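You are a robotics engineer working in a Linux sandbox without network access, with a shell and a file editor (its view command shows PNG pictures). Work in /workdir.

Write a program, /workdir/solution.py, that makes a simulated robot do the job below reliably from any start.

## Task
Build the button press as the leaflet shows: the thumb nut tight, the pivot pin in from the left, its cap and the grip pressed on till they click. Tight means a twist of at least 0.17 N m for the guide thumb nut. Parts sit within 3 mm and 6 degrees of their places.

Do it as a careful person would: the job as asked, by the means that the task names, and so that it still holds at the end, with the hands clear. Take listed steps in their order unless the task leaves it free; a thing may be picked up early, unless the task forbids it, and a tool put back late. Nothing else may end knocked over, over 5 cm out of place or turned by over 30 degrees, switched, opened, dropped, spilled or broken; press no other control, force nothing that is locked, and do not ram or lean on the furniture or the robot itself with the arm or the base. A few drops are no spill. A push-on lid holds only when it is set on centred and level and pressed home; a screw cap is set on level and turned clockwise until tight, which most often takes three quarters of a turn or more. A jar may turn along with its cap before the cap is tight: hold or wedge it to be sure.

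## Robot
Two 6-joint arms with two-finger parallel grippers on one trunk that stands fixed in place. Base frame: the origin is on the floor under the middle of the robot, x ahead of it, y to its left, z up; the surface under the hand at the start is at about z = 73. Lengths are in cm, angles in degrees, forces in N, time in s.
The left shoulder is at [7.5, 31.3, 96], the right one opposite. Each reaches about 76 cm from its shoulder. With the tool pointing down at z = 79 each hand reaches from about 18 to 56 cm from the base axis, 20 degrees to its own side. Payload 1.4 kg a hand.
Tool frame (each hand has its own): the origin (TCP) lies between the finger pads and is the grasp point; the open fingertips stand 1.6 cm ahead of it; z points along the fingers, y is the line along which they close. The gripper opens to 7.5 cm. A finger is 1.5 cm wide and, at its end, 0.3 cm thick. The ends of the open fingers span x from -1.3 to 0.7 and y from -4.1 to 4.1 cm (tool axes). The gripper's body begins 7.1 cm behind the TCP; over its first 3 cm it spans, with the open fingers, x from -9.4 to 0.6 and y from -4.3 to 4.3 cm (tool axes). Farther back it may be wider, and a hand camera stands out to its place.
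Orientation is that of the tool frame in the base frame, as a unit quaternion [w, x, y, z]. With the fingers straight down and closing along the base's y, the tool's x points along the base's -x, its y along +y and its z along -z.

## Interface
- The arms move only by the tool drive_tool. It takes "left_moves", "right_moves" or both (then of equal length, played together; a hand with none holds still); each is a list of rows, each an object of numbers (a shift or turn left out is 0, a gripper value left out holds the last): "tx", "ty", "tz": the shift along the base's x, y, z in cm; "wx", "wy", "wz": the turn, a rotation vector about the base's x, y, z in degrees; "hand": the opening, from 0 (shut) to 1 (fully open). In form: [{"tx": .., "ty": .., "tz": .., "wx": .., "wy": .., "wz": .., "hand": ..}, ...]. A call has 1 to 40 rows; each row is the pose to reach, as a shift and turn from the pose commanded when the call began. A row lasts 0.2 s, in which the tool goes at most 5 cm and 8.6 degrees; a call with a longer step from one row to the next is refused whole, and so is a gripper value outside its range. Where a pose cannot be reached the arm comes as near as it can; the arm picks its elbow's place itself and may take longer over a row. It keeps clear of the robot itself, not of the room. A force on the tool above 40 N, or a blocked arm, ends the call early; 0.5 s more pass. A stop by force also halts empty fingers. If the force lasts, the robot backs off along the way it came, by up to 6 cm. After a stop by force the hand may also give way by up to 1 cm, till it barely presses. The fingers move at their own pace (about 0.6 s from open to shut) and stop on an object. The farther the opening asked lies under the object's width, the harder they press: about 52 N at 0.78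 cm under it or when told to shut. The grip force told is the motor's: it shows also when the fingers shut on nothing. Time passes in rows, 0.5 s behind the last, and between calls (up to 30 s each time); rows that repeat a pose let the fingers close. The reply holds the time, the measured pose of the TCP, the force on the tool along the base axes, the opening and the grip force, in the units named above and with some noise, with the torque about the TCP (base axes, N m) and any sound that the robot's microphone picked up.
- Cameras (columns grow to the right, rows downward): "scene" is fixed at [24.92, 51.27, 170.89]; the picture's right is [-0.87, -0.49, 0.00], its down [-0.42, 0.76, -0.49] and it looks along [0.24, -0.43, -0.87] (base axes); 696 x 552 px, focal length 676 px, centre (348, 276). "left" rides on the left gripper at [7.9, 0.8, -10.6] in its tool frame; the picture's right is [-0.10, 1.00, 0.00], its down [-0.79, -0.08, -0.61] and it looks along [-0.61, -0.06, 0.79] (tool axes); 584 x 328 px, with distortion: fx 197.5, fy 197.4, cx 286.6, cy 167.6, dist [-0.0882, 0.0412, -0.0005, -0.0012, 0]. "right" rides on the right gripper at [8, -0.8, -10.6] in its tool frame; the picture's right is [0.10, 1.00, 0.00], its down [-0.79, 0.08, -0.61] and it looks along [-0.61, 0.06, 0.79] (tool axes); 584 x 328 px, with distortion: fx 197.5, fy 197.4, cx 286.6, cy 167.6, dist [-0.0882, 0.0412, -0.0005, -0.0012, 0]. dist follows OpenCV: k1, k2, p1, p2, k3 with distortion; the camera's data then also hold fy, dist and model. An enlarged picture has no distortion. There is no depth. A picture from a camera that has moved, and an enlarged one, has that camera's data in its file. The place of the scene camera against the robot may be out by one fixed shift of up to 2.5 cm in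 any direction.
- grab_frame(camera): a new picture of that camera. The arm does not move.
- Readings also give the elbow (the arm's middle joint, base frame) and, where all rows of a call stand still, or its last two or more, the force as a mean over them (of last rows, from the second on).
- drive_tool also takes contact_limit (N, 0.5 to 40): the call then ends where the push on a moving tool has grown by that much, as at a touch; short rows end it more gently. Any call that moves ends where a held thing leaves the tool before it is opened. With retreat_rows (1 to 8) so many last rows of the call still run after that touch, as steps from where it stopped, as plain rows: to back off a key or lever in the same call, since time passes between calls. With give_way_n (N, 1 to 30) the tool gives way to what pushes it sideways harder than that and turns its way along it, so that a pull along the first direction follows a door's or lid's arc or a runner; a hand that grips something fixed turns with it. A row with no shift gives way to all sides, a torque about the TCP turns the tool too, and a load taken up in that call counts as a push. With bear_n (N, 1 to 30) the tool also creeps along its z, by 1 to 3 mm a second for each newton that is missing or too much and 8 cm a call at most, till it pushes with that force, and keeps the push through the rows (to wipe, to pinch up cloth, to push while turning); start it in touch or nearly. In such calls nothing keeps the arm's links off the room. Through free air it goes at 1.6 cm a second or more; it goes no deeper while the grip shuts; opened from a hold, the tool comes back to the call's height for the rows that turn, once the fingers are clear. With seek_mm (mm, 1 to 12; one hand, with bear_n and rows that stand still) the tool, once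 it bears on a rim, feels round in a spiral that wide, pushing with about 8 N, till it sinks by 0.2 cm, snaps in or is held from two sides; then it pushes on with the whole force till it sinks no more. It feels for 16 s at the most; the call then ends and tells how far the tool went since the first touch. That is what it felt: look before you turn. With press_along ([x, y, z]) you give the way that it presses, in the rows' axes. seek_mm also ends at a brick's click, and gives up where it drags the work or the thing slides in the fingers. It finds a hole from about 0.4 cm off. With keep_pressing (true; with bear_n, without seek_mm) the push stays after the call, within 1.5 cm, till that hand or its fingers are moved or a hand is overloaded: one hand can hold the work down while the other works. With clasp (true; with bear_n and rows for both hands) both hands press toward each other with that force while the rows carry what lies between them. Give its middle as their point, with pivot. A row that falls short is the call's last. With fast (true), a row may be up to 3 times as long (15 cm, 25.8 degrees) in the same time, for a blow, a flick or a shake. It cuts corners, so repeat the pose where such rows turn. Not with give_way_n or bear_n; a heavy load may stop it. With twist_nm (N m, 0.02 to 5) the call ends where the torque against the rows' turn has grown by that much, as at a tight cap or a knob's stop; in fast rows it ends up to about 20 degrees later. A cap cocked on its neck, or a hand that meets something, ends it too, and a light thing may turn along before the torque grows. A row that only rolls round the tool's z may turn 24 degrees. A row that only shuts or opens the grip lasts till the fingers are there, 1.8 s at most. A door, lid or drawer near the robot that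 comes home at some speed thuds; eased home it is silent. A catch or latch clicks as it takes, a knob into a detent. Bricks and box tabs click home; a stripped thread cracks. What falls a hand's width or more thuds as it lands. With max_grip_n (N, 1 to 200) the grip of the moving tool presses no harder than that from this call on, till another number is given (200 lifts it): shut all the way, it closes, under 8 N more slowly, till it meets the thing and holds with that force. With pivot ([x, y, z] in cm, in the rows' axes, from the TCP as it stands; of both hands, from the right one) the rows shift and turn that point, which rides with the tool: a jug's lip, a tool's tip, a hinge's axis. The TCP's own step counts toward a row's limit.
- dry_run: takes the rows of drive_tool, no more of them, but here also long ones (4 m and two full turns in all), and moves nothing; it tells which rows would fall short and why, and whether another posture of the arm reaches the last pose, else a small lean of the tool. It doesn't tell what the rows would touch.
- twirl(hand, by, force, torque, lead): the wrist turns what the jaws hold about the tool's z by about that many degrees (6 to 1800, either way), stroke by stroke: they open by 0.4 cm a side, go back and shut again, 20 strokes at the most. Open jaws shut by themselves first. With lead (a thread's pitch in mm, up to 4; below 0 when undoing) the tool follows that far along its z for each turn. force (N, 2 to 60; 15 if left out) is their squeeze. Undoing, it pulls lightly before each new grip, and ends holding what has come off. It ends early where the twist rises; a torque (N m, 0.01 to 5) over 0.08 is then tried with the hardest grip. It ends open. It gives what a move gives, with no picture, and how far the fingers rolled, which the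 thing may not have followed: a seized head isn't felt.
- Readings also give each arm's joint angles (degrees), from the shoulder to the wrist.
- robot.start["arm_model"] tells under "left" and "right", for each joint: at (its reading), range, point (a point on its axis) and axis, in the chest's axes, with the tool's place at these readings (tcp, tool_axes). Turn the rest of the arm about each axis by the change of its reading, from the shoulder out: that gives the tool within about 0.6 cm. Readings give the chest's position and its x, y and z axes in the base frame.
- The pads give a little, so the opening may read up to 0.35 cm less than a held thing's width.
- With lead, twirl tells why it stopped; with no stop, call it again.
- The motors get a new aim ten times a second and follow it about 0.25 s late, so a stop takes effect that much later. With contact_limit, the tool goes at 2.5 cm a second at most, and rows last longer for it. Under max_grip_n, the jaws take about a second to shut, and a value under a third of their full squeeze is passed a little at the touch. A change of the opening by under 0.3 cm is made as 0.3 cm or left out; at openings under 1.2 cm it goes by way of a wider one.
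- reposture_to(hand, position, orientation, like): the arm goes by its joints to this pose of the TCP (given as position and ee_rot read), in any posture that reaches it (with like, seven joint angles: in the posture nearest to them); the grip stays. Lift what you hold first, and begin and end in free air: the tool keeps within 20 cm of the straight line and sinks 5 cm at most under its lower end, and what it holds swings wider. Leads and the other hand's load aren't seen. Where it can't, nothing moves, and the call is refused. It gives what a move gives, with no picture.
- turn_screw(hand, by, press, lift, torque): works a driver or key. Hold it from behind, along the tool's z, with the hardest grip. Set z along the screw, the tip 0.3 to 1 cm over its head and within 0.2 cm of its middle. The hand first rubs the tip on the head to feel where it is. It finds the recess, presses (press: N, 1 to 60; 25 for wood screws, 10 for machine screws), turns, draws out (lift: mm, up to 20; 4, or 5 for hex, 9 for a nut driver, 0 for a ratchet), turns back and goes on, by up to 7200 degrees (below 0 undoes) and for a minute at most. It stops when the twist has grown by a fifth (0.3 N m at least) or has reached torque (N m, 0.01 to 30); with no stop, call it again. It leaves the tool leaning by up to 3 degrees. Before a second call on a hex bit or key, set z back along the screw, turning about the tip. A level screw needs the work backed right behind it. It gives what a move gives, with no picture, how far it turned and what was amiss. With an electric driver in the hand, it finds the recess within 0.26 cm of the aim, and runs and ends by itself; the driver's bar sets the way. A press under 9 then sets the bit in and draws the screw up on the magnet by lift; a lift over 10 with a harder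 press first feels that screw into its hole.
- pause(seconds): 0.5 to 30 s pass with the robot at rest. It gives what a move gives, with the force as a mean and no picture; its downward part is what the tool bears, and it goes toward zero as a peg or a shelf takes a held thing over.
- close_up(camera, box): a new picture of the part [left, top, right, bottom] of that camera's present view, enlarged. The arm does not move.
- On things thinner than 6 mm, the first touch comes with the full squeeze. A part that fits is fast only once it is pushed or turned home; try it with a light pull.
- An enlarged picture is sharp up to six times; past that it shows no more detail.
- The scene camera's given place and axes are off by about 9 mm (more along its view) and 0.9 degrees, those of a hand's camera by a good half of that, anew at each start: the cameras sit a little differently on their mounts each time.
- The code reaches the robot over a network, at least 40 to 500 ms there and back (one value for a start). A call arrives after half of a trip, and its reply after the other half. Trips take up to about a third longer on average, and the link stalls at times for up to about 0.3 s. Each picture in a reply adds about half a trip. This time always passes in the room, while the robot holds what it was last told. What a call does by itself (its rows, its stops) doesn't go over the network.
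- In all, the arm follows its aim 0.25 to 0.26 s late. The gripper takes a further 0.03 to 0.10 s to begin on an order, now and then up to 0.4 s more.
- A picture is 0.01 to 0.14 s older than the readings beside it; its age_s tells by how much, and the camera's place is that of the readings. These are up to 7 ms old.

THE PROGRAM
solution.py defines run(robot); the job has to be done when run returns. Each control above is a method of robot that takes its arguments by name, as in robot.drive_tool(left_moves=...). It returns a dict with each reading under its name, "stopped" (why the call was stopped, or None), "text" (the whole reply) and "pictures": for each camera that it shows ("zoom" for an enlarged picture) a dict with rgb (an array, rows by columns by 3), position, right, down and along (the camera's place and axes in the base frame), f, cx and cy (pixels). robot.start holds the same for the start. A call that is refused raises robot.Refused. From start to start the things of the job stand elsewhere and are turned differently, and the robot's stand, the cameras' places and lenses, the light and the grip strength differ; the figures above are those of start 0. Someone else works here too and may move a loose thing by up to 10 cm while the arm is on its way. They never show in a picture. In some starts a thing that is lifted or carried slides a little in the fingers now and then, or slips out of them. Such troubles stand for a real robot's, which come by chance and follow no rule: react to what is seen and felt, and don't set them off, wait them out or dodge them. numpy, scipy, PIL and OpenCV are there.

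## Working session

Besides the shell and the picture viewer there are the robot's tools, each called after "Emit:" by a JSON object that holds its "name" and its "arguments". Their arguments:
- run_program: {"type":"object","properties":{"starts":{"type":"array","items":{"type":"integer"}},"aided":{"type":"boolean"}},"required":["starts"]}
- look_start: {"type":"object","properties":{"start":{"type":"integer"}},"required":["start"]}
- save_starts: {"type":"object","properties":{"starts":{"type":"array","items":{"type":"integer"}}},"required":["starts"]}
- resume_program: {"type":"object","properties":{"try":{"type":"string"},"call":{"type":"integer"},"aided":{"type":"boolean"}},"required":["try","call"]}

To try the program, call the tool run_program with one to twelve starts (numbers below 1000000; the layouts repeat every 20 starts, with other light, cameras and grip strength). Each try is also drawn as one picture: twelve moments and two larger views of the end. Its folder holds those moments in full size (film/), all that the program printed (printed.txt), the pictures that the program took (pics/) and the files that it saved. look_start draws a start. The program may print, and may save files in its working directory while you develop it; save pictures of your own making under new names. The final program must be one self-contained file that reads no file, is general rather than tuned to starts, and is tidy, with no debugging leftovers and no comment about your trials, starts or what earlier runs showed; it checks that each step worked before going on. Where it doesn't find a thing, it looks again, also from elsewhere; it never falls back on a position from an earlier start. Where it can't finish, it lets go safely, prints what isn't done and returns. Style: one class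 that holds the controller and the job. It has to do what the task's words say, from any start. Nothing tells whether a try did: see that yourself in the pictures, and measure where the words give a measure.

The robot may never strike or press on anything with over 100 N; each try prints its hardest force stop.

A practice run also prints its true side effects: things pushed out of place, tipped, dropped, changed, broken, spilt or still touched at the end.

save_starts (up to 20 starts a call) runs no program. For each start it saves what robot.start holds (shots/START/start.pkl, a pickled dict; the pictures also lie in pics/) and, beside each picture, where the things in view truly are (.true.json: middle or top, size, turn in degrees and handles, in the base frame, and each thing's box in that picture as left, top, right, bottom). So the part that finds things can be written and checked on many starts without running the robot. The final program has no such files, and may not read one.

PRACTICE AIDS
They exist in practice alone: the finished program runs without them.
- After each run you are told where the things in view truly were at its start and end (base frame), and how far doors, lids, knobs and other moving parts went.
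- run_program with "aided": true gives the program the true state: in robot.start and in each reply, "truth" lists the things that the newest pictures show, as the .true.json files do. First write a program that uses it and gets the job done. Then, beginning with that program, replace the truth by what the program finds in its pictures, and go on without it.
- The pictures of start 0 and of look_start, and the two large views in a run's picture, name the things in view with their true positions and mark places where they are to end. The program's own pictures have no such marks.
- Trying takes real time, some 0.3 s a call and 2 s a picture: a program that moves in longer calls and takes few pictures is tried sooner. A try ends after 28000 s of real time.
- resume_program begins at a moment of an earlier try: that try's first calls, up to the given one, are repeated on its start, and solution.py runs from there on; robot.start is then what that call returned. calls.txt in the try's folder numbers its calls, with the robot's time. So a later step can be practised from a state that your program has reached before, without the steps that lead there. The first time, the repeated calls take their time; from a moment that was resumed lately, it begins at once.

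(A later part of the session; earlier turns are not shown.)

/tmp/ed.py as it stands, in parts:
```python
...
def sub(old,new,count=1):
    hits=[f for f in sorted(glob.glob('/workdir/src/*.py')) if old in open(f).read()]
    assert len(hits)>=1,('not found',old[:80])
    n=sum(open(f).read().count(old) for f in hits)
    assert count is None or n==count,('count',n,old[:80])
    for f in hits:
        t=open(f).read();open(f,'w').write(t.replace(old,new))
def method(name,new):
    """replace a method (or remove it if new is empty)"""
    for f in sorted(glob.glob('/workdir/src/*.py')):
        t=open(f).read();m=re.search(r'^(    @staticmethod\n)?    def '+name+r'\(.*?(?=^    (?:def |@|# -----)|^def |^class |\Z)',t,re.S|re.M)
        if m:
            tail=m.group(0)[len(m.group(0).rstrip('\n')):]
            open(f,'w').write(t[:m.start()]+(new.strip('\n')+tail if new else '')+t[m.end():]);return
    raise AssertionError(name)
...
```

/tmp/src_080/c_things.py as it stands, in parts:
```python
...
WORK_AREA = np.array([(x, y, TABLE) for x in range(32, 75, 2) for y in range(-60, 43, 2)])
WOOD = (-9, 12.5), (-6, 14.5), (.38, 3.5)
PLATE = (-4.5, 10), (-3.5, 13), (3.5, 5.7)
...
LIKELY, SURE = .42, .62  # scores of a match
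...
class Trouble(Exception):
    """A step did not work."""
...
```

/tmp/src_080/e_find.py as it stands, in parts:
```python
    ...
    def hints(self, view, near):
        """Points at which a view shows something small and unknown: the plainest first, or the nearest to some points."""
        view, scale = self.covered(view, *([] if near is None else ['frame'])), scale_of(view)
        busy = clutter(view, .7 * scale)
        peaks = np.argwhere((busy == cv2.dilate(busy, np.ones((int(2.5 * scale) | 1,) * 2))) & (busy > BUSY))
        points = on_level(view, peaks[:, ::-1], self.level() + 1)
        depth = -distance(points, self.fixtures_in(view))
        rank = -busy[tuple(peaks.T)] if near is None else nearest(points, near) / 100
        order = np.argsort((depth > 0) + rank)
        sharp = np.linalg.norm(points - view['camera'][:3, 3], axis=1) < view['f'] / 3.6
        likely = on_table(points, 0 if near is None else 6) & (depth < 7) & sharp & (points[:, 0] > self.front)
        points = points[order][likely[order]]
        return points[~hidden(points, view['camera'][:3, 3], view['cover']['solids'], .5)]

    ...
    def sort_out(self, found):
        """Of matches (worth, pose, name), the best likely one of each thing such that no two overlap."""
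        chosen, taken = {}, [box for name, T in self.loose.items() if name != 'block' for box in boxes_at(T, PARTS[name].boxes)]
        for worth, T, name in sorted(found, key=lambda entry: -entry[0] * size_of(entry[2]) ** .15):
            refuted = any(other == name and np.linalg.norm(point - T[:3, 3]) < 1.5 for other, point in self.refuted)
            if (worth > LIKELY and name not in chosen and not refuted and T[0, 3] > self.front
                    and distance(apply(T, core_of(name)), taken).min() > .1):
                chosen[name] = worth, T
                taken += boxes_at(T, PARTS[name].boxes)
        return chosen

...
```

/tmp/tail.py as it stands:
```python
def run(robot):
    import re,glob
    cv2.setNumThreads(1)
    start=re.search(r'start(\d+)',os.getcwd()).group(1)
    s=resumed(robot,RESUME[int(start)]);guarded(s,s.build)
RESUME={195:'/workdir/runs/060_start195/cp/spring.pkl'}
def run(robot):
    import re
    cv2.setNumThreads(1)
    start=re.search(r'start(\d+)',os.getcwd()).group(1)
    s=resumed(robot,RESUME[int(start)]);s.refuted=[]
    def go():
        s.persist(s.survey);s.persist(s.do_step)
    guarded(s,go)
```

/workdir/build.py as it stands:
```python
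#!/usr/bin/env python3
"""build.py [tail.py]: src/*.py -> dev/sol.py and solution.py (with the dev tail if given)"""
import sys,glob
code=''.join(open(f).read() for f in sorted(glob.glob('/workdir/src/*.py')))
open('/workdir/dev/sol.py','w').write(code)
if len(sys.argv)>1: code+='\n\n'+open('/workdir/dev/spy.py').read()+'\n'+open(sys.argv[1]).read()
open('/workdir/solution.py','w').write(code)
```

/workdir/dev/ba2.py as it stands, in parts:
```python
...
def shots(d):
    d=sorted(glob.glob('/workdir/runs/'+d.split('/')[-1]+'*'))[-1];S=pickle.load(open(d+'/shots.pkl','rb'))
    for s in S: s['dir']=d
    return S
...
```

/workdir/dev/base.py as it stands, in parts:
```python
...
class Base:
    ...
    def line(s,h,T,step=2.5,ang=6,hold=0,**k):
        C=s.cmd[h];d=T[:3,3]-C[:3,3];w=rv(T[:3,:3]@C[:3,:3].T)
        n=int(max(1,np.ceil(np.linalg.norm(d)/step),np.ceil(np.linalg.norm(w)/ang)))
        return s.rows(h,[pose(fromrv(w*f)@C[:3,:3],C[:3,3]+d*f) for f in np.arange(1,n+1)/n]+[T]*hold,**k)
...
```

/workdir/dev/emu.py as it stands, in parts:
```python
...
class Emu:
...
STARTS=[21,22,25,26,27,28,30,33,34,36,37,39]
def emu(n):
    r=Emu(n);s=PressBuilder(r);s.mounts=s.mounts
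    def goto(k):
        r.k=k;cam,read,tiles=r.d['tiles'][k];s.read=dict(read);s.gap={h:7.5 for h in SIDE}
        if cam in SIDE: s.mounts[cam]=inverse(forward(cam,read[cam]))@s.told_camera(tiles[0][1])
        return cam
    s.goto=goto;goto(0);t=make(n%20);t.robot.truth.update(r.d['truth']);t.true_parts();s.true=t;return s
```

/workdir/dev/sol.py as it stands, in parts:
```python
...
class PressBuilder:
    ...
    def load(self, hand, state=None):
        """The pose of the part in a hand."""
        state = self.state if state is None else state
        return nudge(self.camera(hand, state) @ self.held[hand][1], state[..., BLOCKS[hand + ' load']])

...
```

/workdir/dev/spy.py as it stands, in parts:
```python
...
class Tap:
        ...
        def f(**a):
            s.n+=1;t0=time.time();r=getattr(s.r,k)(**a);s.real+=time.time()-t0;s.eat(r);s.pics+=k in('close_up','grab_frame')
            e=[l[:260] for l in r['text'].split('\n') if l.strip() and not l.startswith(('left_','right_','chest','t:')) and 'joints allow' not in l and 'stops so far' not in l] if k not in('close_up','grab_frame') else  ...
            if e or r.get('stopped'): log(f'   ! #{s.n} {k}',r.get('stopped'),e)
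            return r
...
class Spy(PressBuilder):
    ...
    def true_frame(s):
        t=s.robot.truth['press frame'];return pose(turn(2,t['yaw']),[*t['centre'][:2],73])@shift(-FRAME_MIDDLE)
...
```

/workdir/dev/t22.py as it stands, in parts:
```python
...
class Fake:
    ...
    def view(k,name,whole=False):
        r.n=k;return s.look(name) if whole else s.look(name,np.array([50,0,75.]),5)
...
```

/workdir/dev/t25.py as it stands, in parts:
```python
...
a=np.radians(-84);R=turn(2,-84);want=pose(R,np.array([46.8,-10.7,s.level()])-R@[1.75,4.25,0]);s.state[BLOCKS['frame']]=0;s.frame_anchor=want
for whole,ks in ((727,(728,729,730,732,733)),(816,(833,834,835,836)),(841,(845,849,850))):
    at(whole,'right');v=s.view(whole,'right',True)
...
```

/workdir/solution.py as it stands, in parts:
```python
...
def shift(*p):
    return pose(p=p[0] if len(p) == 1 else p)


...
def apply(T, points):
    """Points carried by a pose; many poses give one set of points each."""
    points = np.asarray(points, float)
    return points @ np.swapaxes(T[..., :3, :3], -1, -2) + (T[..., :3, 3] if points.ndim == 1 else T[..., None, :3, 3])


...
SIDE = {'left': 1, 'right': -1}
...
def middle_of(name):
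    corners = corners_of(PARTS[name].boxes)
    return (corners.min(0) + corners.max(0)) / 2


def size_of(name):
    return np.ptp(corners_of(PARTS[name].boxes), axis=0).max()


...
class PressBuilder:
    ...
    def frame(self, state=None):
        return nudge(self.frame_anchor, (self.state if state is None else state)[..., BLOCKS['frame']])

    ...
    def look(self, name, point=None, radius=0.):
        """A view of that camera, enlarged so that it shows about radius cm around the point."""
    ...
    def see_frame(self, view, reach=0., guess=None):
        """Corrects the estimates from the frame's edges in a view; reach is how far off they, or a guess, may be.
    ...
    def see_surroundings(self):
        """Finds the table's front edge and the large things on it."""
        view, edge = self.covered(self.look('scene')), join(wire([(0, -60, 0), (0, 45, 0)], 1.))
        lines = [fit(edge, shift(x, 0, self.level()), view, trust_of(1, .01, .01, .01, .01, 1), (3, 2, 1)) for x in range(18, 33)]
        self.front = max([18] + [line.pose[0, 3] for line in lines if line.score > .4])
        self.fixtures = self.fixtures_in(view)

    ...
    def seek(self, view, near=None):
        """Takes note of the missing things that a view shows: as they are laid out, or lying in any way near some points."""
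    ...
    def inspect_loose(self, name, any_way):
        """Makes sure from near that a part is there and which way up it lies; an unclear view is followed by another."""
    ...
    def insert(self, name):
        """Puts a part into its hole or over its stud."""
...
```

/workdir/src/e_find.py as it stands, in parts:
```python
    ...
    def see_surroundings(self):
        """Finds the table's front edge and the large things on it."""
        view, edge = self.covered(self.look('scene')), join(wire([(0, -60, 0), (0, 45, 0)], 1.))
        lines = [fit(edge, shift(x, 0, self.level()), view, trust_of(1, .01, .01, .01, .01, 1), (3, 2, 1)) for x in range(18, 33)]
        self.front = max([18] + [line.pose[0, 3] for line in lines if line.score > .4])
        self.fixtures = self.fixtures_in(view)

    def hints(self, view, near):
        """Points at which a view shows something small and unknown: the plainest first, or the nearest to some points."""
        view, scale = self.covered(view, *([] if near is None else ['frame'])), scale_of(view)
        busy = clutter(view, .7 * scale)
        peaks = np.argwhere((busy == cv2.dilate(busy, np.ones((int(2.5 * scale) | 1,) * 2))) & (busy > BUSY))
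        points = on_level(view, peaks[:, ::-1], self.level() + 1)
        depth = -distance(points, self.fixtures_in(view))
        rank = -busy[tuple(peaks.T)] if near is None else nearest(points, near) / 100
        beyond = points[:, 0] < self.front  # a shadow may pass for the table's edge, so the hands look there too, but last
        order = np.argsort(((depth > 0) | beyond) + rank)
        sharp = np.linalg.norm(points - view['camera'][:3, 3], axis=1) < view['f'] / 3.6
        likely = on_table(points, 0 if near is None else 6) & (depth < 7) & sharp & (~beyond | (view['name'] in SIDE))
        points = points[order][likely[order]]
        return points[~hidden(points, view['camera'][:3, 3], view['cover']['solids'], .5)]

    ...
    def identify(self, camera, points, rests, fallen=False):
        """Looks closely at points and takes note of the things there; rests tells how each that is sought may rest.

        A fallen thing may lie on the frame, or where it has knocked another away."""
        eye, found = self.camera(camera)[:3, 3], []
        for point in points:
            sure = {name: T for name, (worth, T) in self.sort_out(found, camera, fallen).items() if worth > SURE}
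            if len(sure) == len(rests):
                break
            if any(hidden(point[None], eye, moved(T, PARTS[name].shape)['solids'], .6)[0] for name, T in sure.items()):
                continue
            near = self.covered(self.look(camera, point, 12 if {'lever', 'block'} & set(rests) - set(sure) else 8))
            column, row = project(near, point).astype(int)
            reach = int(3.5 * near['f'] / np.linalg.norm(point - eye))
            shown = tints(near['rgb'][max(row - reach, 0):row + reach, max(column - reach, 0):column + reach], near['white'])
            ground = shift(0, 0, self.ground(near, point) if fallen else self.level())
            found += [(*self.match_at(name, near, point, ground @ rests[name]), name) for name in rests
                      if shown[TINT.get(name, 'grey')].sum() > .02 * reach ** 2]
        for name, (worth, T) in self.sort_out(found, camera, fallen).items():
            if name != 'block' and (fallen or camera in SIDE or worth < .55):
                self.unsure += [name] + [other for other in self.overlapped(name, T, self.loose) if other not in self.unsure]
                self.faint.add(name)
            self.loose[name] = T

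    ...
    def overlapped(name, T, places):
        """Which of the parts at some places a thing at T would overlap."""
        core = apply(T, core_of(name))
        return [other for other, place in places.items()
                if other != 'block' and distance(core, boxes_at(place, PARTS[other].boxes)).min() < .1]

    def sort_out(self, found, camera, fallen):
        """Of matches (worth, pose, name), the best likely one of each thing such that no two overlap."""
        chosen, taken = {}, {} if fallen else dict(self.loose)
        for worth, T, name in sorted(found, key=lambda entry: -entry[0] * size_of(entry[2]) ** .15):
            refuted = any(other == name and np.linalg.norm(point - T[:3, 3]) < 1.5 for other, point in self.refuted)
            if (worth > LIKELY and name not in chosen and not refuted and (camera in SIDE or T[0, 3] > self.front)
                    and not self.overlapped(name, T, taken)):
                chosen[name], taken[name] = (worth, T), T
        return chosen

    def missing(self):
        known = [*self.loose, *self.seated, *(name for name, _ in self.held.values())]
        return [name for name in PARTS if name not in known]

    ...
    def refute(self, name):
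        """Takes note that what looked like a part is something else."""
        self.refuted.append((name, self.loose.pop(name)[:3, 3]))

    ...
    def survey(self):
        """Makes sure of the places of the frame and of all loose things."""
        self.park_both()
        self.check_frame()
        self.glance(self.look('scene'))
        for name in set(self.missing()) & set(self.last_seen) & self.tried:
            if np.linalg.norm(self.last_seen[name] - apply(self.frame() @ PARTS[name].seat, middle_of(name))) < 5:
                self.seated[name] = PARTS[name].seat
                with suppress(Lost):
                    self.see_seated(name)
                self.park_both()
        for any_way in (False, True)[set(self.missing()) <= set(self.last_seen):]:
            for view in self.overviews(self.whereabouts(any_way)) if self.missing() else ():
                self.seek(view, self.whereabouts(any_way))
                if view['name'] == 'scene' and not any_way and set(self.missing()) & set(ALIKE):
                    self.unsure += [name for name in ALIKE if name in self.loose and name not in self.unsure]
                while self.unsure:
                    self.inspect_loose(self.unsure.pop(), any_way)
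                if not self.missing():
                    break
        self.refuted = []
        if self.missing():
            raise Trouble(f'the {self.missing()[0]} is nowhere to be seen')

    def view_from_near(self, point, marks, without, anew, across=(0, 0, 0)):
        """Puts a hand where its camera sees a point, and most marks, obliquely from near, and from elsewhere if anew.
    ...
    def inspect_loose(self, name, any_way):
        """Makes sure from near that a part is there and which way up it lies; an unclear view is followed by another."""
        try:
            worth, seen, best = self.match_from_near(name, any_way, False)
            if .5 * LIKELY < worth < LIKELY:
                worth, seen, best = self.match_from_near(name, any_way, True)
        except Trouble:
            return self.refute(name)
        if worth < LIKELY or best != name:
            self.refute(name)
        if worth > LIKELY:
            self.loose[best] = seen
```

```bash
cd /workdir; python - <<'E'
import pickle,numpy as np,glob
for d in sorted(glob.glob('runs/091_*')+glob.glob('runs/079_*')+glob.glob('runs/07[0-3]_*')):
    try: S=pickle.load(open(d+'/shots.pkl','rb'))
    except Exception: continue
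    print(d[5:],[round(max(f[0] for f in s['fits'].values()),2) for s in S if s['by']=='see_surroundings' and s['fits']][:3],end='; ')
R=pickle.load(open('/tmp/fronts.pkl','rb'));print()
for th in(.5,.55,.6):
    a=np.array([max([18]+[x for x,sc,c in L if sc>.4]) for n,L,m in R]);b=np.array([max([18]+[x for x,sc,c in L if sc>th]) for n,L,m in R]);print(th,(a-b>1).sum(),((a-b>1)&(a>25)).sum())
E
grep -n "def core_of" -A8 src/*; grep -n "guide=Part\|'guide': Part\|guide=" src/c_things.py | head
```

```text
079_start134 [0.73, 0.8, 0.76]; 079_start168 [0.86, 0.86, 0.87]; 079_start18 [0.75, 0.79, 0.79]; 079_start250 [0.87, 0.88, 0.88]; 079_start301 [0.92, 0.87, 0.87]; 091_start447 []; 091_start489 []; 091_start504 []; 091_start596 []; 
0.5 9 8
0.55 19 14
0.6 41 31
src/c_things.py:236:def core_of(name):
src/c_things.py-237-    """Points inside a part; of the lever, inside its painted bar."""
src/c_things.py-238-    steps = np.array(np.meshgrid(*[np.linspace(-.6, .6, 4)] * 3)).reshape(3, -1).T
src/c_things.py-239-    return np.vstack([apply(box.pose, steps * box.half) for box in PARTS[name].boxes[:1 if name == 'lever' else 2]])
src/c_things.py-240-
src/c_things.py-241-
src/c_things.py-242-def balance_of(name):
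src/c_things.py-243-    """A part's centre of gravity."""
src/c_things.py-244-    return np.average([box.pose[:3, 3] for box in PARTS[name].boxes], 0, [box.half.prod() for box in PARTS[name].boxes])
62:    'guide': Part(join(brick((-3.8, 3.1), (-2.2, 2.2), (0, .54), .15), brick((-3.8, -3.09), (-2.2, 2.2), (.54, 2.16), .15),
106:TILT = dict(die=-30, guide=-25, nut=0, pin=20, cap=20)  # liked between the tool's z and the part's -z
110:WEIGHT = dict(die=.65, guide=1.6, nut=.4, bush=.5, spring=.1, ram=1.45, lever=2.7, pin=.5, cap=.1, grip=.4)  # N
111:ENTRY = dict(die=(.2, 10), guide=(.1, -6), nut=(.1, -8), bush=(.3, 10), pin=(.12, 10),
120:REST_TURNS = dict(guide=range(0, 360, 45), lever=range(-60, 61, 30), grip=range(-60, 61, 30))
124:SEATED_BY = dict(guide=['right'], pin=['left'], cap=['right'])  # at home, only this hand gets to the seat
```

```bash
cd /workdir; python - <<'E'
import pickle,numpy as np,glob
for d in sorted(glob.glob('runs/091_*')):
    S=pickle.load(open(d+'/shots.pkl','rb'));print(d[5:],[(s['call'],{k:round(f[0],2) for k,f in s['fits'].items()}) for s in S if s['name']=='scene' and s['fits'] and min(s['fits'])<110 and len(s['fits'])==1 and s['f']<1000][:3])
E
python - <<'E'
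import sys;sys.path.insert(0,'/workdir/dev')
from ed import *
sub("""        beyond = points[:, 0] < self.front  # a shadow may pass for the table's edge, so the hands look there too, but last
        order = np.argsort(((depth > 0) | beyond) + rank)
""","""        order = np.argsort((depth > 0) + rank)
""")
sub("& (~beyond | (view['name'] in SIDE))","& (points[:, 0] > self.front)")
sub("if line.score > .4])","if line.score > .5])")
sub("self.sort_out(found, camera, fallen).items() if worth > SURE}","self.sort_out(found, fallen).items() if worth > SURE}")
sub("""        for name, (worth, T) in self.sort_out(found, camera, fallen).items():
""","""        for name, (worth, T) in self.sort_out(found, fallen).items():
""")
sub("def sort_out(self, found, camera, fallen):","def sort_out(self, found, fallen):")
sub("""            if (worth > LIKELY and name not in chosen and not refuted and (camera in SIDE or T[0, 3] > self.front)
""","""            if (worth > LIKELY and name not in chosen and not refuted and T[0, 3] > self.front
""")
sub("""        if self.missing():
            raise Trouble(f'the {self.missing()[0]} is nowhere to be seen')
""","""        if self.missing():
            self.front = NEAREST_EDGE  # a shadow may have passed for the table's edge
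            raise Trouble(f'the {self.missing()[0]} is nowhere to be seen')
""")
sub("for x in range(18, 33)]","for x in EDGE_RANGE]")
sub("self.front = max([18] +","self.front = max([EDGE_RANGE[0]] +")
sub("self.front = NEAREST_EDGE ","self.front = EDGE_RANGE[0] ")
sub("WOOD = (-9, 12.5)","EDGE_RANGE = range(18, 33)  # how far ahead the table's front edge may be\nWOOD = (-9, 12.5)")
sub("""        if worth < LIKELY or best != name:
            self.refute(name)
""","""        others = {other: T for other, T in self.loose.items() if other not in (name, *self.unsure)}
        if any_way and self.overlapped(best, seen, others):
            worth = 0
        if worth < LIKELY or best != name:
            self.refute(name)
""")
E
python build.py; diff /tmp/solution_080.py solution.py; awk 'length>130' solution.py; sed -n 1,8p src/c_things.py; grep -n "def inspect_loose" -A20 src/e_find.py
```

```text
091_start447 [(6, {105: 0.9}), (32, {105: 0.9}), (60, {105: 0.9})]
091_start489 [(6, {105: 0.83}), (32, {105: 0.83}), (78, {105: 0.83})]
091_start504 [(6, {105: 0.94}), (32, {105: 0.94}), (72, {105: 0.94})]
091_start596 [(6, {105: 0.44}), (32, {105: 0.43})]
583a584
> EDGE_RANGE = range(18, 33)  # how far ahead the table's front edge may be
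1686,1687c1687,1688
<         lines = [fit(edge, shift(x, 0, self.level()), view, trust_of(1, .01, .01, .01, .01, 1), (3, 2, 1)) for x in range(18, 33)]
<         self.front = max([18] + [line.pose[0, 3] for line in lines if line.score > .4])
---
>         lines = [fit(edge, shift(x, 0, self.level()), view, trust_of(1, .01, .01, .01, .01, 1), (3, 2, 1)) for x in EDGE_RANGE]
>         self.front = max([EDGE_RANGE[0]] + [line.pose[0, 3] for line in lines if line.score > .5])
1748,1749c1749,1752
<     def identify(self, camera, points, rests, on_frame=False):
<         """Looks closely at points and takes note of the things there; rests tells how each that is sought may rest."""
---
>     def identify(self, camera, points, rests, fallen=False):
>         """Looks closely at points and takes note of the things there; rests tells how each that is sought may rest.
> 
>         A fallen thing may lie on the frame, or where it has knocked another away."""
1752c1755
<             sure = {name: T for name, (worth, T) in self.sort_out(found).items() if worth > SURE}
---
>             sure = {name: T for name, (worth, T) in self.sort_out(found, fallen).items() if worth > SURE}
1761c1764
<             ground = shift(0, 0, self.ground(near, point) if on_frame else self.level())
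---
>             ground = shift(0, 0, self.ground(near, point) if fallen else self.level())
1764,1766c1767,1769
<         for name, (worth, self.loose[name]) in self.sort_out(found).items():
<             if name != 'block' and (on_frame or camera in SIDE or worth < .55):
<                 self.unsure.append(name)
---
>         for name, (worth, T) in self.sort_out(found, fallen).items():
>             if name != 'block' and (fallen or camera in SIDE or worth < .55):
>                 self.unsure += [name] + [other for other in self.overlapped(name, T, self.loose) if other not in self.unsure]
1767a1771,1778
>             self.loose[name] = T
> 
>     @staticmethod
>     def overlapped(name, T, places):
>         """Which of the parts at some places a thing at T would overlap."""
>         core = apply(T, core_of(name))
>         return [other for other, place in places.items()
>                 if other != 'block' and distance(core, boxes_at(place, PARTS[other].boxes)).min() < .1]
1769c1780
<     def sort_out(self, found):
---
>     def sort_out(self, found, fallen):
1771c1782
<         chosen, taken = {}, [box for name, T in self.loose.items() if name != 'block' for box in boxes_at(T, PARTS[name].boxes)]
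---
>         chosen, taken = {}, {} if fallen else dict(self.loose)
1775,1777c1786,1787
<                     and distance(apply(T, core_of(name)), taken).min() > .1):
<                 chosen[name] = worth, T
<                 taken += boxes_at(T, PARTS[name].boxes)
---
>                     and not self.overlapped(name, T, taken)):
>                 chosen[name], taken[name] = (worth, T), T
1864a1875
>             self.front = EDGE_RANGE[0]  # a shadow may have passed for the table's edge
1906a1918,1920
>         others = {other: T for other, T in self.loose.items() if other not in (name, *self.unsure)}
>         if any_way and self.overlapped(best, seen, others):
>             worth = 0
# ---------------------------------------------------------------- the press and its parts
# Frame axes: origin on the table under the ram, x to the right and y to the back of the press.

TABLE, TABLE_FRONT = 73., 30.
WORK_AREA = np.array([(x, y, TABLE) for x in range(32, 75, 2) for y in range(-60, 43, 2)])
EDGE_RANGE = range(18, 33)  # how far ahead the table's front edge may be
WOOD = (-9, 12.5), (-6, 14.5), (.38, 3.5)
PLATE = (-4.5, 10), (-3.5, 13), (3.5, 5.7)
314:    def inspect_loose(self, name, any_way):
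315-        """Makes sure from near that a part is there and which way up it lies; an unclear view is followed by another."""
316-        try:
317-            worth, seen, best = self.match_from_near(name, any_way, False)
318-            if .5 * LIKELY < worth < LIKELY:
319-                worth, seen, best = self.match_from_near(name, any_way, True)
320-        except Trouble:
321-            return self.refute(name)
322-        others = {other: T for other, T in self.loose.items() if other not in (name, *self.unsure)}
323-        if any_way and self.overlapped(best, seen, others):
324-            worth = 0
325-        if worth < LIKELY or best != name:
326-            self.refute(name)
327-        if worth > LIKELY:
328-            self.loose[best] = seen
```

```bash
cd /workdir; python - <<'E'
import sys;sys.path.insert(0,'/workdir/dev')
from ed import *
sub("self.sort_out(found, fallen).items() if worth > SURE}","self.sort_out(found, False).items() if worth > SURE}")
sub("""                self.unsure += [name] + [other for other in self.overlapped(name, T, self.loose) if other not in self.unsure]
                self.faint.add(name)
""","""                self.unsure.append(name)
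                self.faint.add(name)
            for other in self.overlapped(name, T, self.loose):
                self.last_seen[other] = apply(self.loose[other], middle_of(other))
                self.unsure += [other] * (other not in self.unsure)
""")
method('sort_out','''    def sort_out(self, found, fallen):
        """Of matches (worth, pose, name), the best likely one of each thing such that no two overlap.

        One at a known thing's place counts only for a fallen thing, and last."""
        likely = [(bool(self.overlapped(name, T, self.loose)), worth, T, name) for worth, T, name in found
                  if worth > LIKELY and T[0, 3] > self.front]
        chosen, taken = {}, {}
        for clash, worth, T, name in sorted(likely, key=lambda entry: (entry[0], -entry[1] * size_of(entry[3]) ** .15)):
            refuted = any(other == name and np.linalg.norm(point - T[:3, 3]) < 1.5 for other, point in self.refuted)
            if (fallen or not clash) and name not in chosen and not refuted and not self.overlapped(name, T, taken):
                chosen[name], taken[name] = (worth, T), T
        return chosen
''')
E
python build.py; cd dev; cat >> t25.py <<'E'
# the inspections that follow, with the near matches given
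G=s.loose['guide'];stale=s.loose['nut']
for label,nut in (('nut moved',(.7,shift(0,2.4,0)@stale,'nut')),('nut gone',(.1,stale,'nut')),('nut still there',(.7,stale,'nut'))):
    s.loose=dict(nut=stale,guide=G);s.unsure=['guide','nut'];s.refuted=[]
    s.match_from_near=lambda name,a,b:nut if name=='nut' else (.6,G,'guide')
    while s.unsure: s.inspect_loose(s.unsure.pop(),True)
    print(label,list(s.loose),s.last_seen)
E
sed -i 's/((727,(728,729,730,732,733)),(816,(833,834,835,836)),(841,(845,849,850)))/((727,(729,730)),(841,(850,)))/' t25.py
(OMP_NUM_THREADS=1 python t25.py > /tmp/t25.txt 2>&1 &) ; cat > t26.py <<'E'
import pickle,sys,importlib.util
import emu as E
from emu import *
cv2.setNumThreads(1)
for n in STARTS[:2]:
    s=emu(n);s.frame_anchor=s.true.true_frame();s.goto(0);s.see_frame(s.look('scene',apply(s.frame(),(1,4,10)),20),6.);s.see_surroundings();s.seek(s.look('scene'))
    print(n,round(s.front,1),s.missing(),s.unsure,{k:round(float(np.linalg.norm(apply(T,middle_of(k))-apply(s.true.loose[k],middle_of(k)))),1) for k,T in s.loose.items() if k in s.true.loose})
E
OMP_NUM_THREADS=1 timeout 120 python t26.py; cat /tmp/t25.txt; cd ..; python /tmp/lint.py | grep -v "unused local"; awk 'length>130' solution.py
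```

```text
True
True
fingers True
12 True 14 True 17 False 19 True 22 False level 72.57235494147233
729 [ 57.6 -31.   73.6] 0.0 [ 56.7 -34.5  73.7] up 1.0 overlaps ['nut'] new: ['nut'] []
730 [ 54.5 -40.   73.6] 0.59 [ 57.  -37.5  73.7] up 1.0 overlaps ['nut'] new: ['nut', 'guide'] ['guide', 'nut']
850 [ 57.1 -41.4  73.6] 0.51 [ 56.8 -37.9  73.7] up 1.0 overlaps ['nut'] new: ['nut', 'guide'] ['guide', 'nut']
nut moved ['nut', 'guide'] {'nut': array([ 56.3 , -33.6 ,  73.53])}
nut gone ['guide'] {'nut': array([ 56.3 , -33.6 ,  73.53])}
nut still there ['nut'] {'nut': array([ 56.3 , -33.6 ,  73.53])}
unused ['__init__']
attrs set()
```

```bash
cd /workdir; pkill -f t26.py; python build.py; cp -r src /tmp/src_092; cp solution.py /tmp/solution_092.py; tail -5 solution.py; grep -c "Spy\|pickle\|open(" solution.py
```

```text
        self.park_both()


def run(robot):
    PressBuilder(robot).build()
0
```

Emit:
{"name": "run_program", "arguments": {"starts": [309,310,311,312,313,314,315,316,317,318], "aided": false}}

```text
start 309: the program ran to its end; ended at 2134 s after 1193 calls; force stops 0; side effects: none; picture: runs/092_start309/film.png
truly, at the start (base frame, cm): press frame middle [62.0, -15.2, 85.1], turned -19.0 degrees; lower die middle [51.5, 6.7, 76.4], turned -73.0 degrees; guide bush middle [36.7, 31.6, 74.8], turned -108.0 degrees; return spring middle [37.0, 15.2, 74.2], turned -69.0 degrees; press ram middle [32.7, 25.1, 78.0], turned -40.0 degrees; press lever middle [37.0, -31.6, 74.0], turned -13.0 degrees; pivot pin middle [49.8, 12.0, 77.0], turned -73.0 degrees; edge guide middle [61.1, -42.3, 74.1], turned -95.0 degrees; pivot cap middle [44.8, -9.8, 73.8], turned 96.0 degrees; lever grip middle [53.1, -51.1, 74.4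], turned 3.0 degrees; guide thumb nut middle [56.3, -33.6, 73.9], turned 155.0 degrees; die block middle [49.8, 12.0, 74.6], turned -73.0 degrees; torn waist middle [39.0, -81.0, 74.7], turned -90.0 degrees
truly, at the end (base frame, cm): press frame middle [47.3, -10.8, 85.1], turned -85.0 degrees; lower die middle [42.9, -9.5, 78.9], turned -56.0 degrees; guide bush middle [42.8, -9.5, 89.5], turned -100.0 degrees; return spring middle [42.7, -9.4, 92.5], turned -154.0 degrees; press ram middle [42.8, -9.5, 89.7], turned -74.0 degrees; press lever middle [40.9, -9.8, 95.7], turned -84.0 degrees; pivot pin middle [48.4, -8.8, 95.7], turned 5.0 degrees; edge guide middle [43.5, -15.7, 79.8], turned -86.0 degrees; pivot cap middle [48.7, -11.8, 95.7], turned 5.0 degrees; lever grip middle [31.9, -10.7, 95.6], turned 98.0 degrees; guide thumb nut middle [43.4, -16.0, 80.2], turned 153.0 degrees
Trying again, as the nut slipped out of the right hand
The press is built.

start 310: the program ran to its end; ended at 2086 s after 1018 calls; force stops 0; side effects: none; picture: runs/092_start310/film.png
truly, at the start (base frame, cm): press frame middle [60.0, -12.8, 85.1], turned -9.0 degrees; lower die middle [55.7, 10.9, 76.4], turned -82.0 degrees; guide bush middle [39.9, 30.4, 74.8], turned 153.0 degrees; return spring middle [42.3, 12.7, 74.2], turned 146.0 degrees; press ram middle [32.1, 29.3, 78.0], turned -123.0 degrees; press lever middle [34.5, -27.6, 74.0], turned 0.0 degrees; pivot pin middle [54.9, 16.4, 77.0], turned -82.0 degrees; edge guide middle [42.1, -13.2, 74.1], turned -92.0 degrees; pivot cap middle [31.7, -5.8, 73.8], turned -27.0 degrees; lever grip middle [45.9, -31.4, 74.4], turned -54.0 degrees; guide thumb nut middle [40.9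, -22.7, 73.9], turned 36.0 degrees; die block middle [54.9, 16.4, 74.6], turned -82.0 degrees
truly, at the end (base frame, cm): press frame middle [48.6, -9.1, 85.1], turned -87.0 degrees; lower die middle [44.3, -7.6, 78.9], turned 40.0 degrees; guide bush middle [44.3, -7.6, 89.5], turned 126.0 degrees; return spring middle [44.3, -7.5, 92.5], turned 125.0 degrees; press ram middle [44.3, -7.5, 89.7], turned -165.0 degrees; press lever middle [42.3, -7.8, 95.7], turned -87.0 degrees; pivot pin middle [49.8, -7.1, 95.7], turned 3.0 degrees; edge guide middle [44.6, -13.9, 79.8], turned -86.0 degrees; pivot cap middle [50.0, -10.0, 95.7], turned 3.0 degrees; lever grip middle [33.3, -8.3, 95.6], turned -90.0 degrees; guide thumb nut middle [44.7, -14.2, 80.2], turned -54.0 degrees
The press is built.

start 311: the program ran to its end; ended at 2228 s after 1049 calls; force stops 0; side effects: none; picture: runs/092_start311/film.png
truly, at the start (base frame, cm): press frame middle [65.4, -14.0, 85.1], turned -92.0 degrees; lower die middle [55.7, 18.9, 76.4], turned -104.0 degrees; guide bush middle [38.1, 18.3, 74.8], turned -114.0 degrees; return spring middle [42.3, -9.7, 74.2], turned -27.0 degrees; press ram middle [62.5, 28.8, 78.0], turned -42.0 degrees; press lever middle [32.5, -24.1, 74.0], turned -6.0 degrees; pivot pin middle [57.1, 24.2, 77.0], turned -104.0 degrees; edge guide middle [53.4, 7.2, 74.1], turned -171.0 degrees; pivot cap middle [37.0, -14.0, 73.8], turned 0.0 degrees; lever grip middle [59.0, -41.0, 74.4], turned 118.0 degrees; guide thumb nut middle [48.3, -20.8, 73.9], turned -177.0 degrees; torn waist middle [39.0, -76.0, 74.7], turned -90.0 degrees; pink coat button middle [61.2, 58.2, 74.2], turned 146.0 degrees
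truly, at the end (base frame, cm): press frame middle [48.2, -10.4, 85.1], turned -82.0 degrees; lower die middle [43.8, -9.2, 78.9], turned -148.0 degrees; guide bush middle [43.7, -9.2, 89.5], turned -153.0 degrees; return spring middle [43.6, -9.1, 92.5], turned 71.0 degrees; press ram middle [43.7, -9.2, 89.7], turned -84.0 degrees; press lever middle [41.8, -9.5, 95.7], turned -82.0 degrees; pivot pin middle [49.2, -8.3, 95.7], turned 8.0 degrees; edge guide middle [44.6, -15.5, 79.8], turned -82.0 degrees; pivot cap middle [49.7, -11.3, 95.7], turned 8.0 degrees; lever grip middle [32.9, -10.8, 95.6], turned -82.0 degrees; guide thumb nut middle [44.7, -15.8, 80.2], turned -119.0 degrees
The press is built.

start 312: the program ran to its end; ended at 1665 s after 1050 calls; force stops 0; side effects: none; picture: runs/092_start312/film.png
truly, at the start (base frame, cm): press frame middle [54.0, -9.7, 85.1], turned -91.0 degrees; lower die middle [47.6, 16.0, 76.4], turned -117.0 degrees; guide bush middle [38.1, 2.4, 74.8], turned 161.0 degrees; return spring middle [53.1, 6.9, 74.2], turned -116.0 degrees; press ram middle [59.6, 26.8, 78.0], turned 88.0 degrees; press lever middle [41.1, -35.8, 74.0], turned -2.0 degrees; pivot pin middle [50.1, 20.9, 77.0], turned -117.0 degrees; edge guide middle [59.1, -28.4, 74.1], turned 142.0 degrees; pivot cap middle [42.8, -23.5, 73.8], turned -103.0 degrees; lever grip middle [51.7, -53.9, 74.4], turned -112.0 degrees; guide thumb nut middle [58.4, -36.2, 73.9], turned -70.0 degrees; die block middle [50.1, 20.9, 74.6], turned -117.0 degrees; pink coat button middle [61.2, 53.2, 74.2], turned 146.0 degrees; blue coat button middle [61.3, 57.5, 74.2], turned -82.0 degrees
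truly, at the end (base frame, cm): press frame middle [46.4, -10.1, 85.1], turned -83.0 degrees; lower die middle [41.9, -8.9, 78.9], turned -151.0 degrees; guide bush middle [41.9, -8.8, 89.5], turned 142.0 degrees; return spring middle [41.9, -8.8, 92.5], turned -129.0 degrees; press ram middle [41.8, -8.8, 89.7], turned 49.0 degrees; press lever middle [40.0, -9.1, 95.7], turned -84.0 degrees; pivot pin middle [47.4, -8.1, 95.7], turned -173.0 degrees; edge guide middle [42.6, -15.2, 79.8], turned -83.0 degrees; pivot cap middle [47.8, -11.0, 95.7], turned 7.0 degrees; lever grip middle [31.0, -10.1, 95.6], turned -84.0 degrees; guide thumb nut middle [42.7, -15.4, 80.2], turned -11.0 degrees
The press is built.

start 313: the program ran to its end; ended at 1773 s after 1202 calls; force stops 0; side effects: none; picture: runs/092_start313/film.png
truly, at the start (base frame, cm): press frame middle [66.9, -31.0, 85.1], turned -81.0 degrees; lower die middle [51.6, 8.4, 76.4], turned -67.0 degrees; guide bush middle [36.2, 33.5, 74.8], turned -135.0 degrees; return spring middle [37.9, 28.0, 74.2], turned -30.0 degrees; press ram middle [44.1, 28.5, 78.0], turned 171.0 degrees; press lever middle [38.0, -26.7, 74.0], turned -1.0 degrees; pivot pin middle [49.5, 13.5, 77.0], turned -67.0 degrees; edge guide middle [38.3, -5.3, 74.1], turned -66.0 degrees; pivot cap middle [43.6, -33.0, 73.8], turned 122.0 degrees; lever grip middle [44.2, -42.3, 74.4], turned 168.0 degrees; guide thumb nut middle [29.7, -38.6, 73.9], turned 57.0 degrees; die block middle [49.5, 13.5, 74.6], turned -67.0 degrees
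truly, at the end (base frame, cm): press frame middle [47.6, -10.7, 85.1], turned -87.0 degrees; lower die middle [43.2, -9.2, 78.9], turned 37.0 degrees; guide bush middle [43.2, -9.1, 89.5], turned 120.0 degrees; return spring middle [43.1, -9.1, 92.5], turned -76.0 degrees; press ram middle [43.1, -9.1, 89.7], turned 125.0 degrees; press lever middle [41.2, -9.3, 95.7], turned -87.0 degrees; pivot pin middle [48.8, -8.8, 95.7], turned 3.0 degrees; edge guide middle [43.5, -15.5, 79.8], turned -87.0 degrees; pivot cap middle [48.9, -11.7, 95.7], turned -177.0 degrees; lever grip middle [32.2, -9.8, 95.6], turned -87.0 degrees; guide thumb nut middle [43.6, -15.7, 80.2], turned 94.0 degrees
The press is built.

start 314: the program ran to its end; ended at 1750 s after 1087 calls; force stops 0; side effects: none; picture: runs/092_start314/film.png
truly, at the start (base frame, cm): press frame middle [39.9, -15.8, 85.1], turned 90.0 degrees; lower die middle [56.9, 1.6, 76.4], turned -69.0 degrees; guide bush middle [30.8, 3.9, 74.8], turned 50.0 degrees; return spring middle [58.7, -20.1, 74.2], turned -87.0 degrees; press ram middle [46.0, 15.4, 78.0], turned 76.0 degrees; press lever middle [32.2, -38.7, 74.0], turned -23.0 degrees; pivot pin middle [54.9, 6.8, 77.0], turned -69.0 degrees; edge guide middle [42.8, -52.5, 74.1], turned 37.0 degrees; pivot cap middle [44.7, -32.0, 73.8], turned 20.0 degrees; lever grip middle [58.6, -60.3, 74.4], turned 104.0 degrees; guide thumb nut middle [61.8, -33.5, 73.9], turned 48.0 degrees; die block middle [54.9, 6.8, 74.6], turned -69.0 degrees
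truly, at the end (base frame, cm): press frame middle [45.5, -14.8, 85.1], turned -82.0 degrees; lower die middle [41.0, -13.7, 78.9], turned -78.0 degrees; guide bush middle [41.0, -13.7, 89.5], turned 10.0 degrees; return spring middle [41.0, -13.7, 92.5], turned -83.0 degrees; press ram middle [41.0, -13.7, 89.7], turned 51.0 degrees; press lever middle [39.0, -13.9, 95.7], turned -82.0 degrees; pivot pin middle [46.5, -12.7, 95.7], turned 8.0 degrees; edge guide middle [41.9, -19.9, 79.8], turned -82.0 degrees; pivot cap middle [46.9, -15.7, 95.7], turned 8.0 degrees; lever grip middle [30.1, -15.2, 95.6], turned 99.0 degrees; guide thumb nut middle [42.0, -20.2, 80.2], turned 106.0 degrees
The press is built.

start 315: the program ran to its end; ended at 1755 s after 1027 calls; force stops 0; side effects: none; picture: runs/092_start315/film.png
truly, at the start (base frame, cm): press frame middle [52.6, -16.3, 85.1], turned -79.0 degrees; lower die middle [45.0, 1.7, 76.4], turned -114.0 degrees; guide bush middle [45.9, 20.4, 74.8], turned -98.0 degrees; return spring middle [60.1, 26.6, 74.2], turned 177.0 degrees; press ram middle [58.4, 13.9, 78.0], turned -147.0 degrees; press lever middle [34.6, -44.0, 74.0], turned 17.0 degrees; pivot pin middle [47.3, 6.7, 77.0], turned -114.0 degrees; edge guide middle [44.2, -37.2, 74.1], turned 140.0 degrees; pivot cap middle [66.5, -33.7, 73.8], turned 165.0 degrees; lever grip middle [58.5, -42.4, 74.4], turned 90.0 degrees; guide thumb nut middle [53.4, -33.8, 73.9], turned 26.0 degrees; pink coat button middle [61.2, 43.2, 74.2], turned 146.0 degrees; blue coat button middle [61.3, 47.5, 74.2], turned -82.0 degrees; black coat button middle [65.5, 43.1, 74.2], turned 12.0 degrees; teal coat button middle [65.3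, 47.4, 74.2], turned -28.0 degrees; shallow button tray middle [65.5, 47.5, 73.8], turned -90.0 degrees
truly, at the end (base frame, cm): press frame middle [47.3, -14.9, 85.1], turned -87.0 degrees; lower die middle [43.0, -13.4, 78.9], turned 10.0 degrees; guide bush middle [43.0, -13.3, 89.5], turned -127.0 degrees; return spring middle [42.9, -13.2, 92.5], turned 126.0 degrees; press ram middle [42.9, -13.3, 89.7], turned -174.0 degrees; press lever middle [41.0, -13.4, 95.7], turned -87.0 degrees; pivot pin middle [48.6, -12.9, 95.7], turned 3.0 degrees; edge guide middle [43.3, -19.6, 79.8], turned -87.0 degrees; pivot cap middle [48.7, -15.9, 95.7], turned 3.0 degrees; lever grip middle [32.0, -13.9, 95.6], turned -89.0 degrees; guide thumb nut middle [43.4, -19.9, 80.2], turned 56.0 degrees
The press is built.

start 316: the program ran to its end; ended at 1831 s after 979 calls; force stops 0; side effects: none; picture: runs/092_start316/film.png
truly, at the start (base frame, cm): press frame middle [55.1, -12.9, 85.1], turned -2.0 degrees; lower die middle [51.3, 4.0, 76.4], turned -94.0 degrees; guide bush middle [50.9, 24.2, 74.8], turned 82.0 degrees; return spring middle [36.5, 13.7, 74.2], turned -118.0 degrees; press ram middle [38.2, 28.6, 78.0], turned -142.0 degrees; press lever middle [34.6, -31.0, 74.0], turned -6.0 degrees; pivot pin middle [51.8, 9.5, 77.0], turned -94.0 degrees; edge guide middle [27.6, -13.2, 74.1], turned 139.0 degrees; pivot cap middle [37.8, -13.0, 73.8], turned 56.0 degrees; lever grip middle [30.7, -46.8, 74.4], turned 118.0 degrees; guide thumb nut middle [47.7, -42.8, 73.9], turned 169.0 degrees; die block middle [51.8, 9.5, 74.6], turned -94.0 degrees; torn waist middle [29.0, -81.0, 74.7], turned -90.0 degrees
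truly, at the end (base frame, cm): press frame middle [47.8, -12.9, 85.1], turned -88.0 degrees; lower die middle [43.4, -11.3, 78.9], turned 28.0 degrees; guide bush middle [43.4, -11.3, 89.5], turned 57.0 degrees; return spring middle [43.4, -11.3, 92.5], turned -155.0 degrees; press ram middle [43.4, -11.2, 89.7], turned -170.0 degrees; press lever middle [41.5, -11.4, 95.7], turned -87.0 degrees; pivot pin middle [49.0, -11.0, 95.7], turned 2.0 degrees; edge guide middle [43.6, -17.6, 79.8], turned -87.0 degrees; pivot cap middle [49.1, -13.9, 95.7], turned -178.0 degrees; lever grip middle [32.5, -11.9, 95.6], turned -87.0 degrees; guide thumb nut middle [43.7, -17.9, 80.2], turned -151.0 degrees
Trying again, as the lever does not sit well
The press is built.

start 317: the program ran to its end; ended at 1743 s after 1032 calls; force stops 0; side effects: none; picture: runs/092_start317/film.png
truly, at the start (base frame, cm): press frame middle [46.9, -14.5, 85.1], turned 179.0 degrees; lower die middle [50.1, 7.4, 76.4], turned -98.0 degrees; guide bush middle [29.4, -17.5, 74.8], turned -23.0 degrees; return spring middle [58.7, -0.2, 74.2], turned -152.0 degrees; press ram middle [43.1, 24.6, 78.0], turned 123.0 degrees; press lever middle [30.1, -39.1, 74.0], turned -28.0 degrees; pivot pin middle [50.9, 12.9, 77.0], turned -98.0 degrees; edge guide middle [42.3, -54.4, 74.1], turned -64.0 degrees; pivot cap middle [32.9, -23.1, 73.8], turned 143.0 degrees; lever grip middle [53.5, -41.7, 74.4], turned 109.0 degrees; guide thumb nut middle [45.8, -47.0, 73.9], turned -127.0 degrees; pink coat button middle [56.2, 48.2, 74.2], turned 146.0 degrees; blue coat button middle [56.3, 52.5, 74.2], turned -82.0 degrees; black coat button middle [60.5, 48.1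, 74.2], turned 12.0 degrees; teal coat button middle [60.3, 52.4, 74.2], turned -28.0 degrees; shallow button tray middle [60.5, 52.5, 73.8], turned -90.0 degrees
truly, at the end (base frame, cm): press frame middle [47.0, -9.6, 85.1], turned -84.0 degrees; lower die middle [42.5, -8.3, 78.9], turned 18.0 degrees; guide bush middle [42.6, -8.4, 89.5], turned -67.0 degrees; return spring middle [42.7, -8.4, 92.5], turned -162.0 degrees; press ram middle [42.6, -8.4, 89.7], turned 84.0 degrees; press lever middle [40.6, -8.5, 95.7], turned -84.0 degrees; pivot pin middle [48.1, -7.6, 95.7], turned -174.0 degrees; edge guide middle [43.2, -14.6, 79.8], turned -84.0 degrees; pivot cap middle [48.4, -10.5, 95.7], turned 6.0 degrees; lever grip middle [31.6, -9.4, 95.6], turned -84.0 degrees; guide thumb nut middle [43.3, -14.9, 80.2], turned -82.0 degrees
The press is built.

start 318: the program ran to its end; ended at 1714 s after 1059 calls; force stops 0; side effects: none; picture: runs/092_start318/film.png
truly, at the start (base frame, cm): press frame middle [53.6, -2.4, 85.1], turned -102.0 degrees; lower die middle [49.3, 17.4, 76.4], turned -82.0 degrees; guide bush middle [36.8, 33.0, 74.8], turned 23.0 degrees; return spring middle [46.7, 36.9, 74.2], turned -70.0 degrees; press ram middle [51.6, 29.2, 78.0], turned -165.0 degrees; press lever middle [39.0, -27.8, 74.0], turned 2.0 degrees; pivot pin middle [48.6, 22.8, 77.0], turned -82.0 degrees; edge guide middle [60.3, -23.8, 74.1], turned -103.0 degrees; pivot cap middle [44.7, -29.8, 73.8], turned 30.0 degrees; lever grip middle [51.6, -43.5, 74.4], turned 59.0 degrees; guide thumb nut middle [32.1, -35.0, 73.9], turned -27.0 degrees; die block middle [48.6, 22.8, 74.6], turned -82.0 degrees; torn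 waist middle [39.0, -76.0, 74.7], turned -90.0 degrees
truly, at the end (base frame, cm): press frame middle [46.7, -5.4, 85.1], turned -84.0 degrees; lower die middle [42.4, -4.1, 78.9], turned -108.0 degrees; guide bush middle [42.3, -4.1, 89.5], turned 13.0 degrees; return spring middle [42.2, -4.1, 92.5], turned -93.0 degrees; press ram middle [42.2, -4.0, 89.7], turned 151.0 degrees; press lever middle [40.3, -4.4, 95.7], turned -83.0 degrees; pivot pin middle [47.8, -3.4, 95.7], turned 6.0 degrees; edge guide middle [42.9, -10.4, 79.8], turned -83.0 degrees; pivot cap middle [48.1, -6.3, 95.7], turned 6.0 degrees; lever grip middle [31.4, -5.6, 95.6], turned -107.0 degrees; guide thumb nut middle [43.0, -10.7, 80.2], turned -90.0 degrees
The press is built.
```

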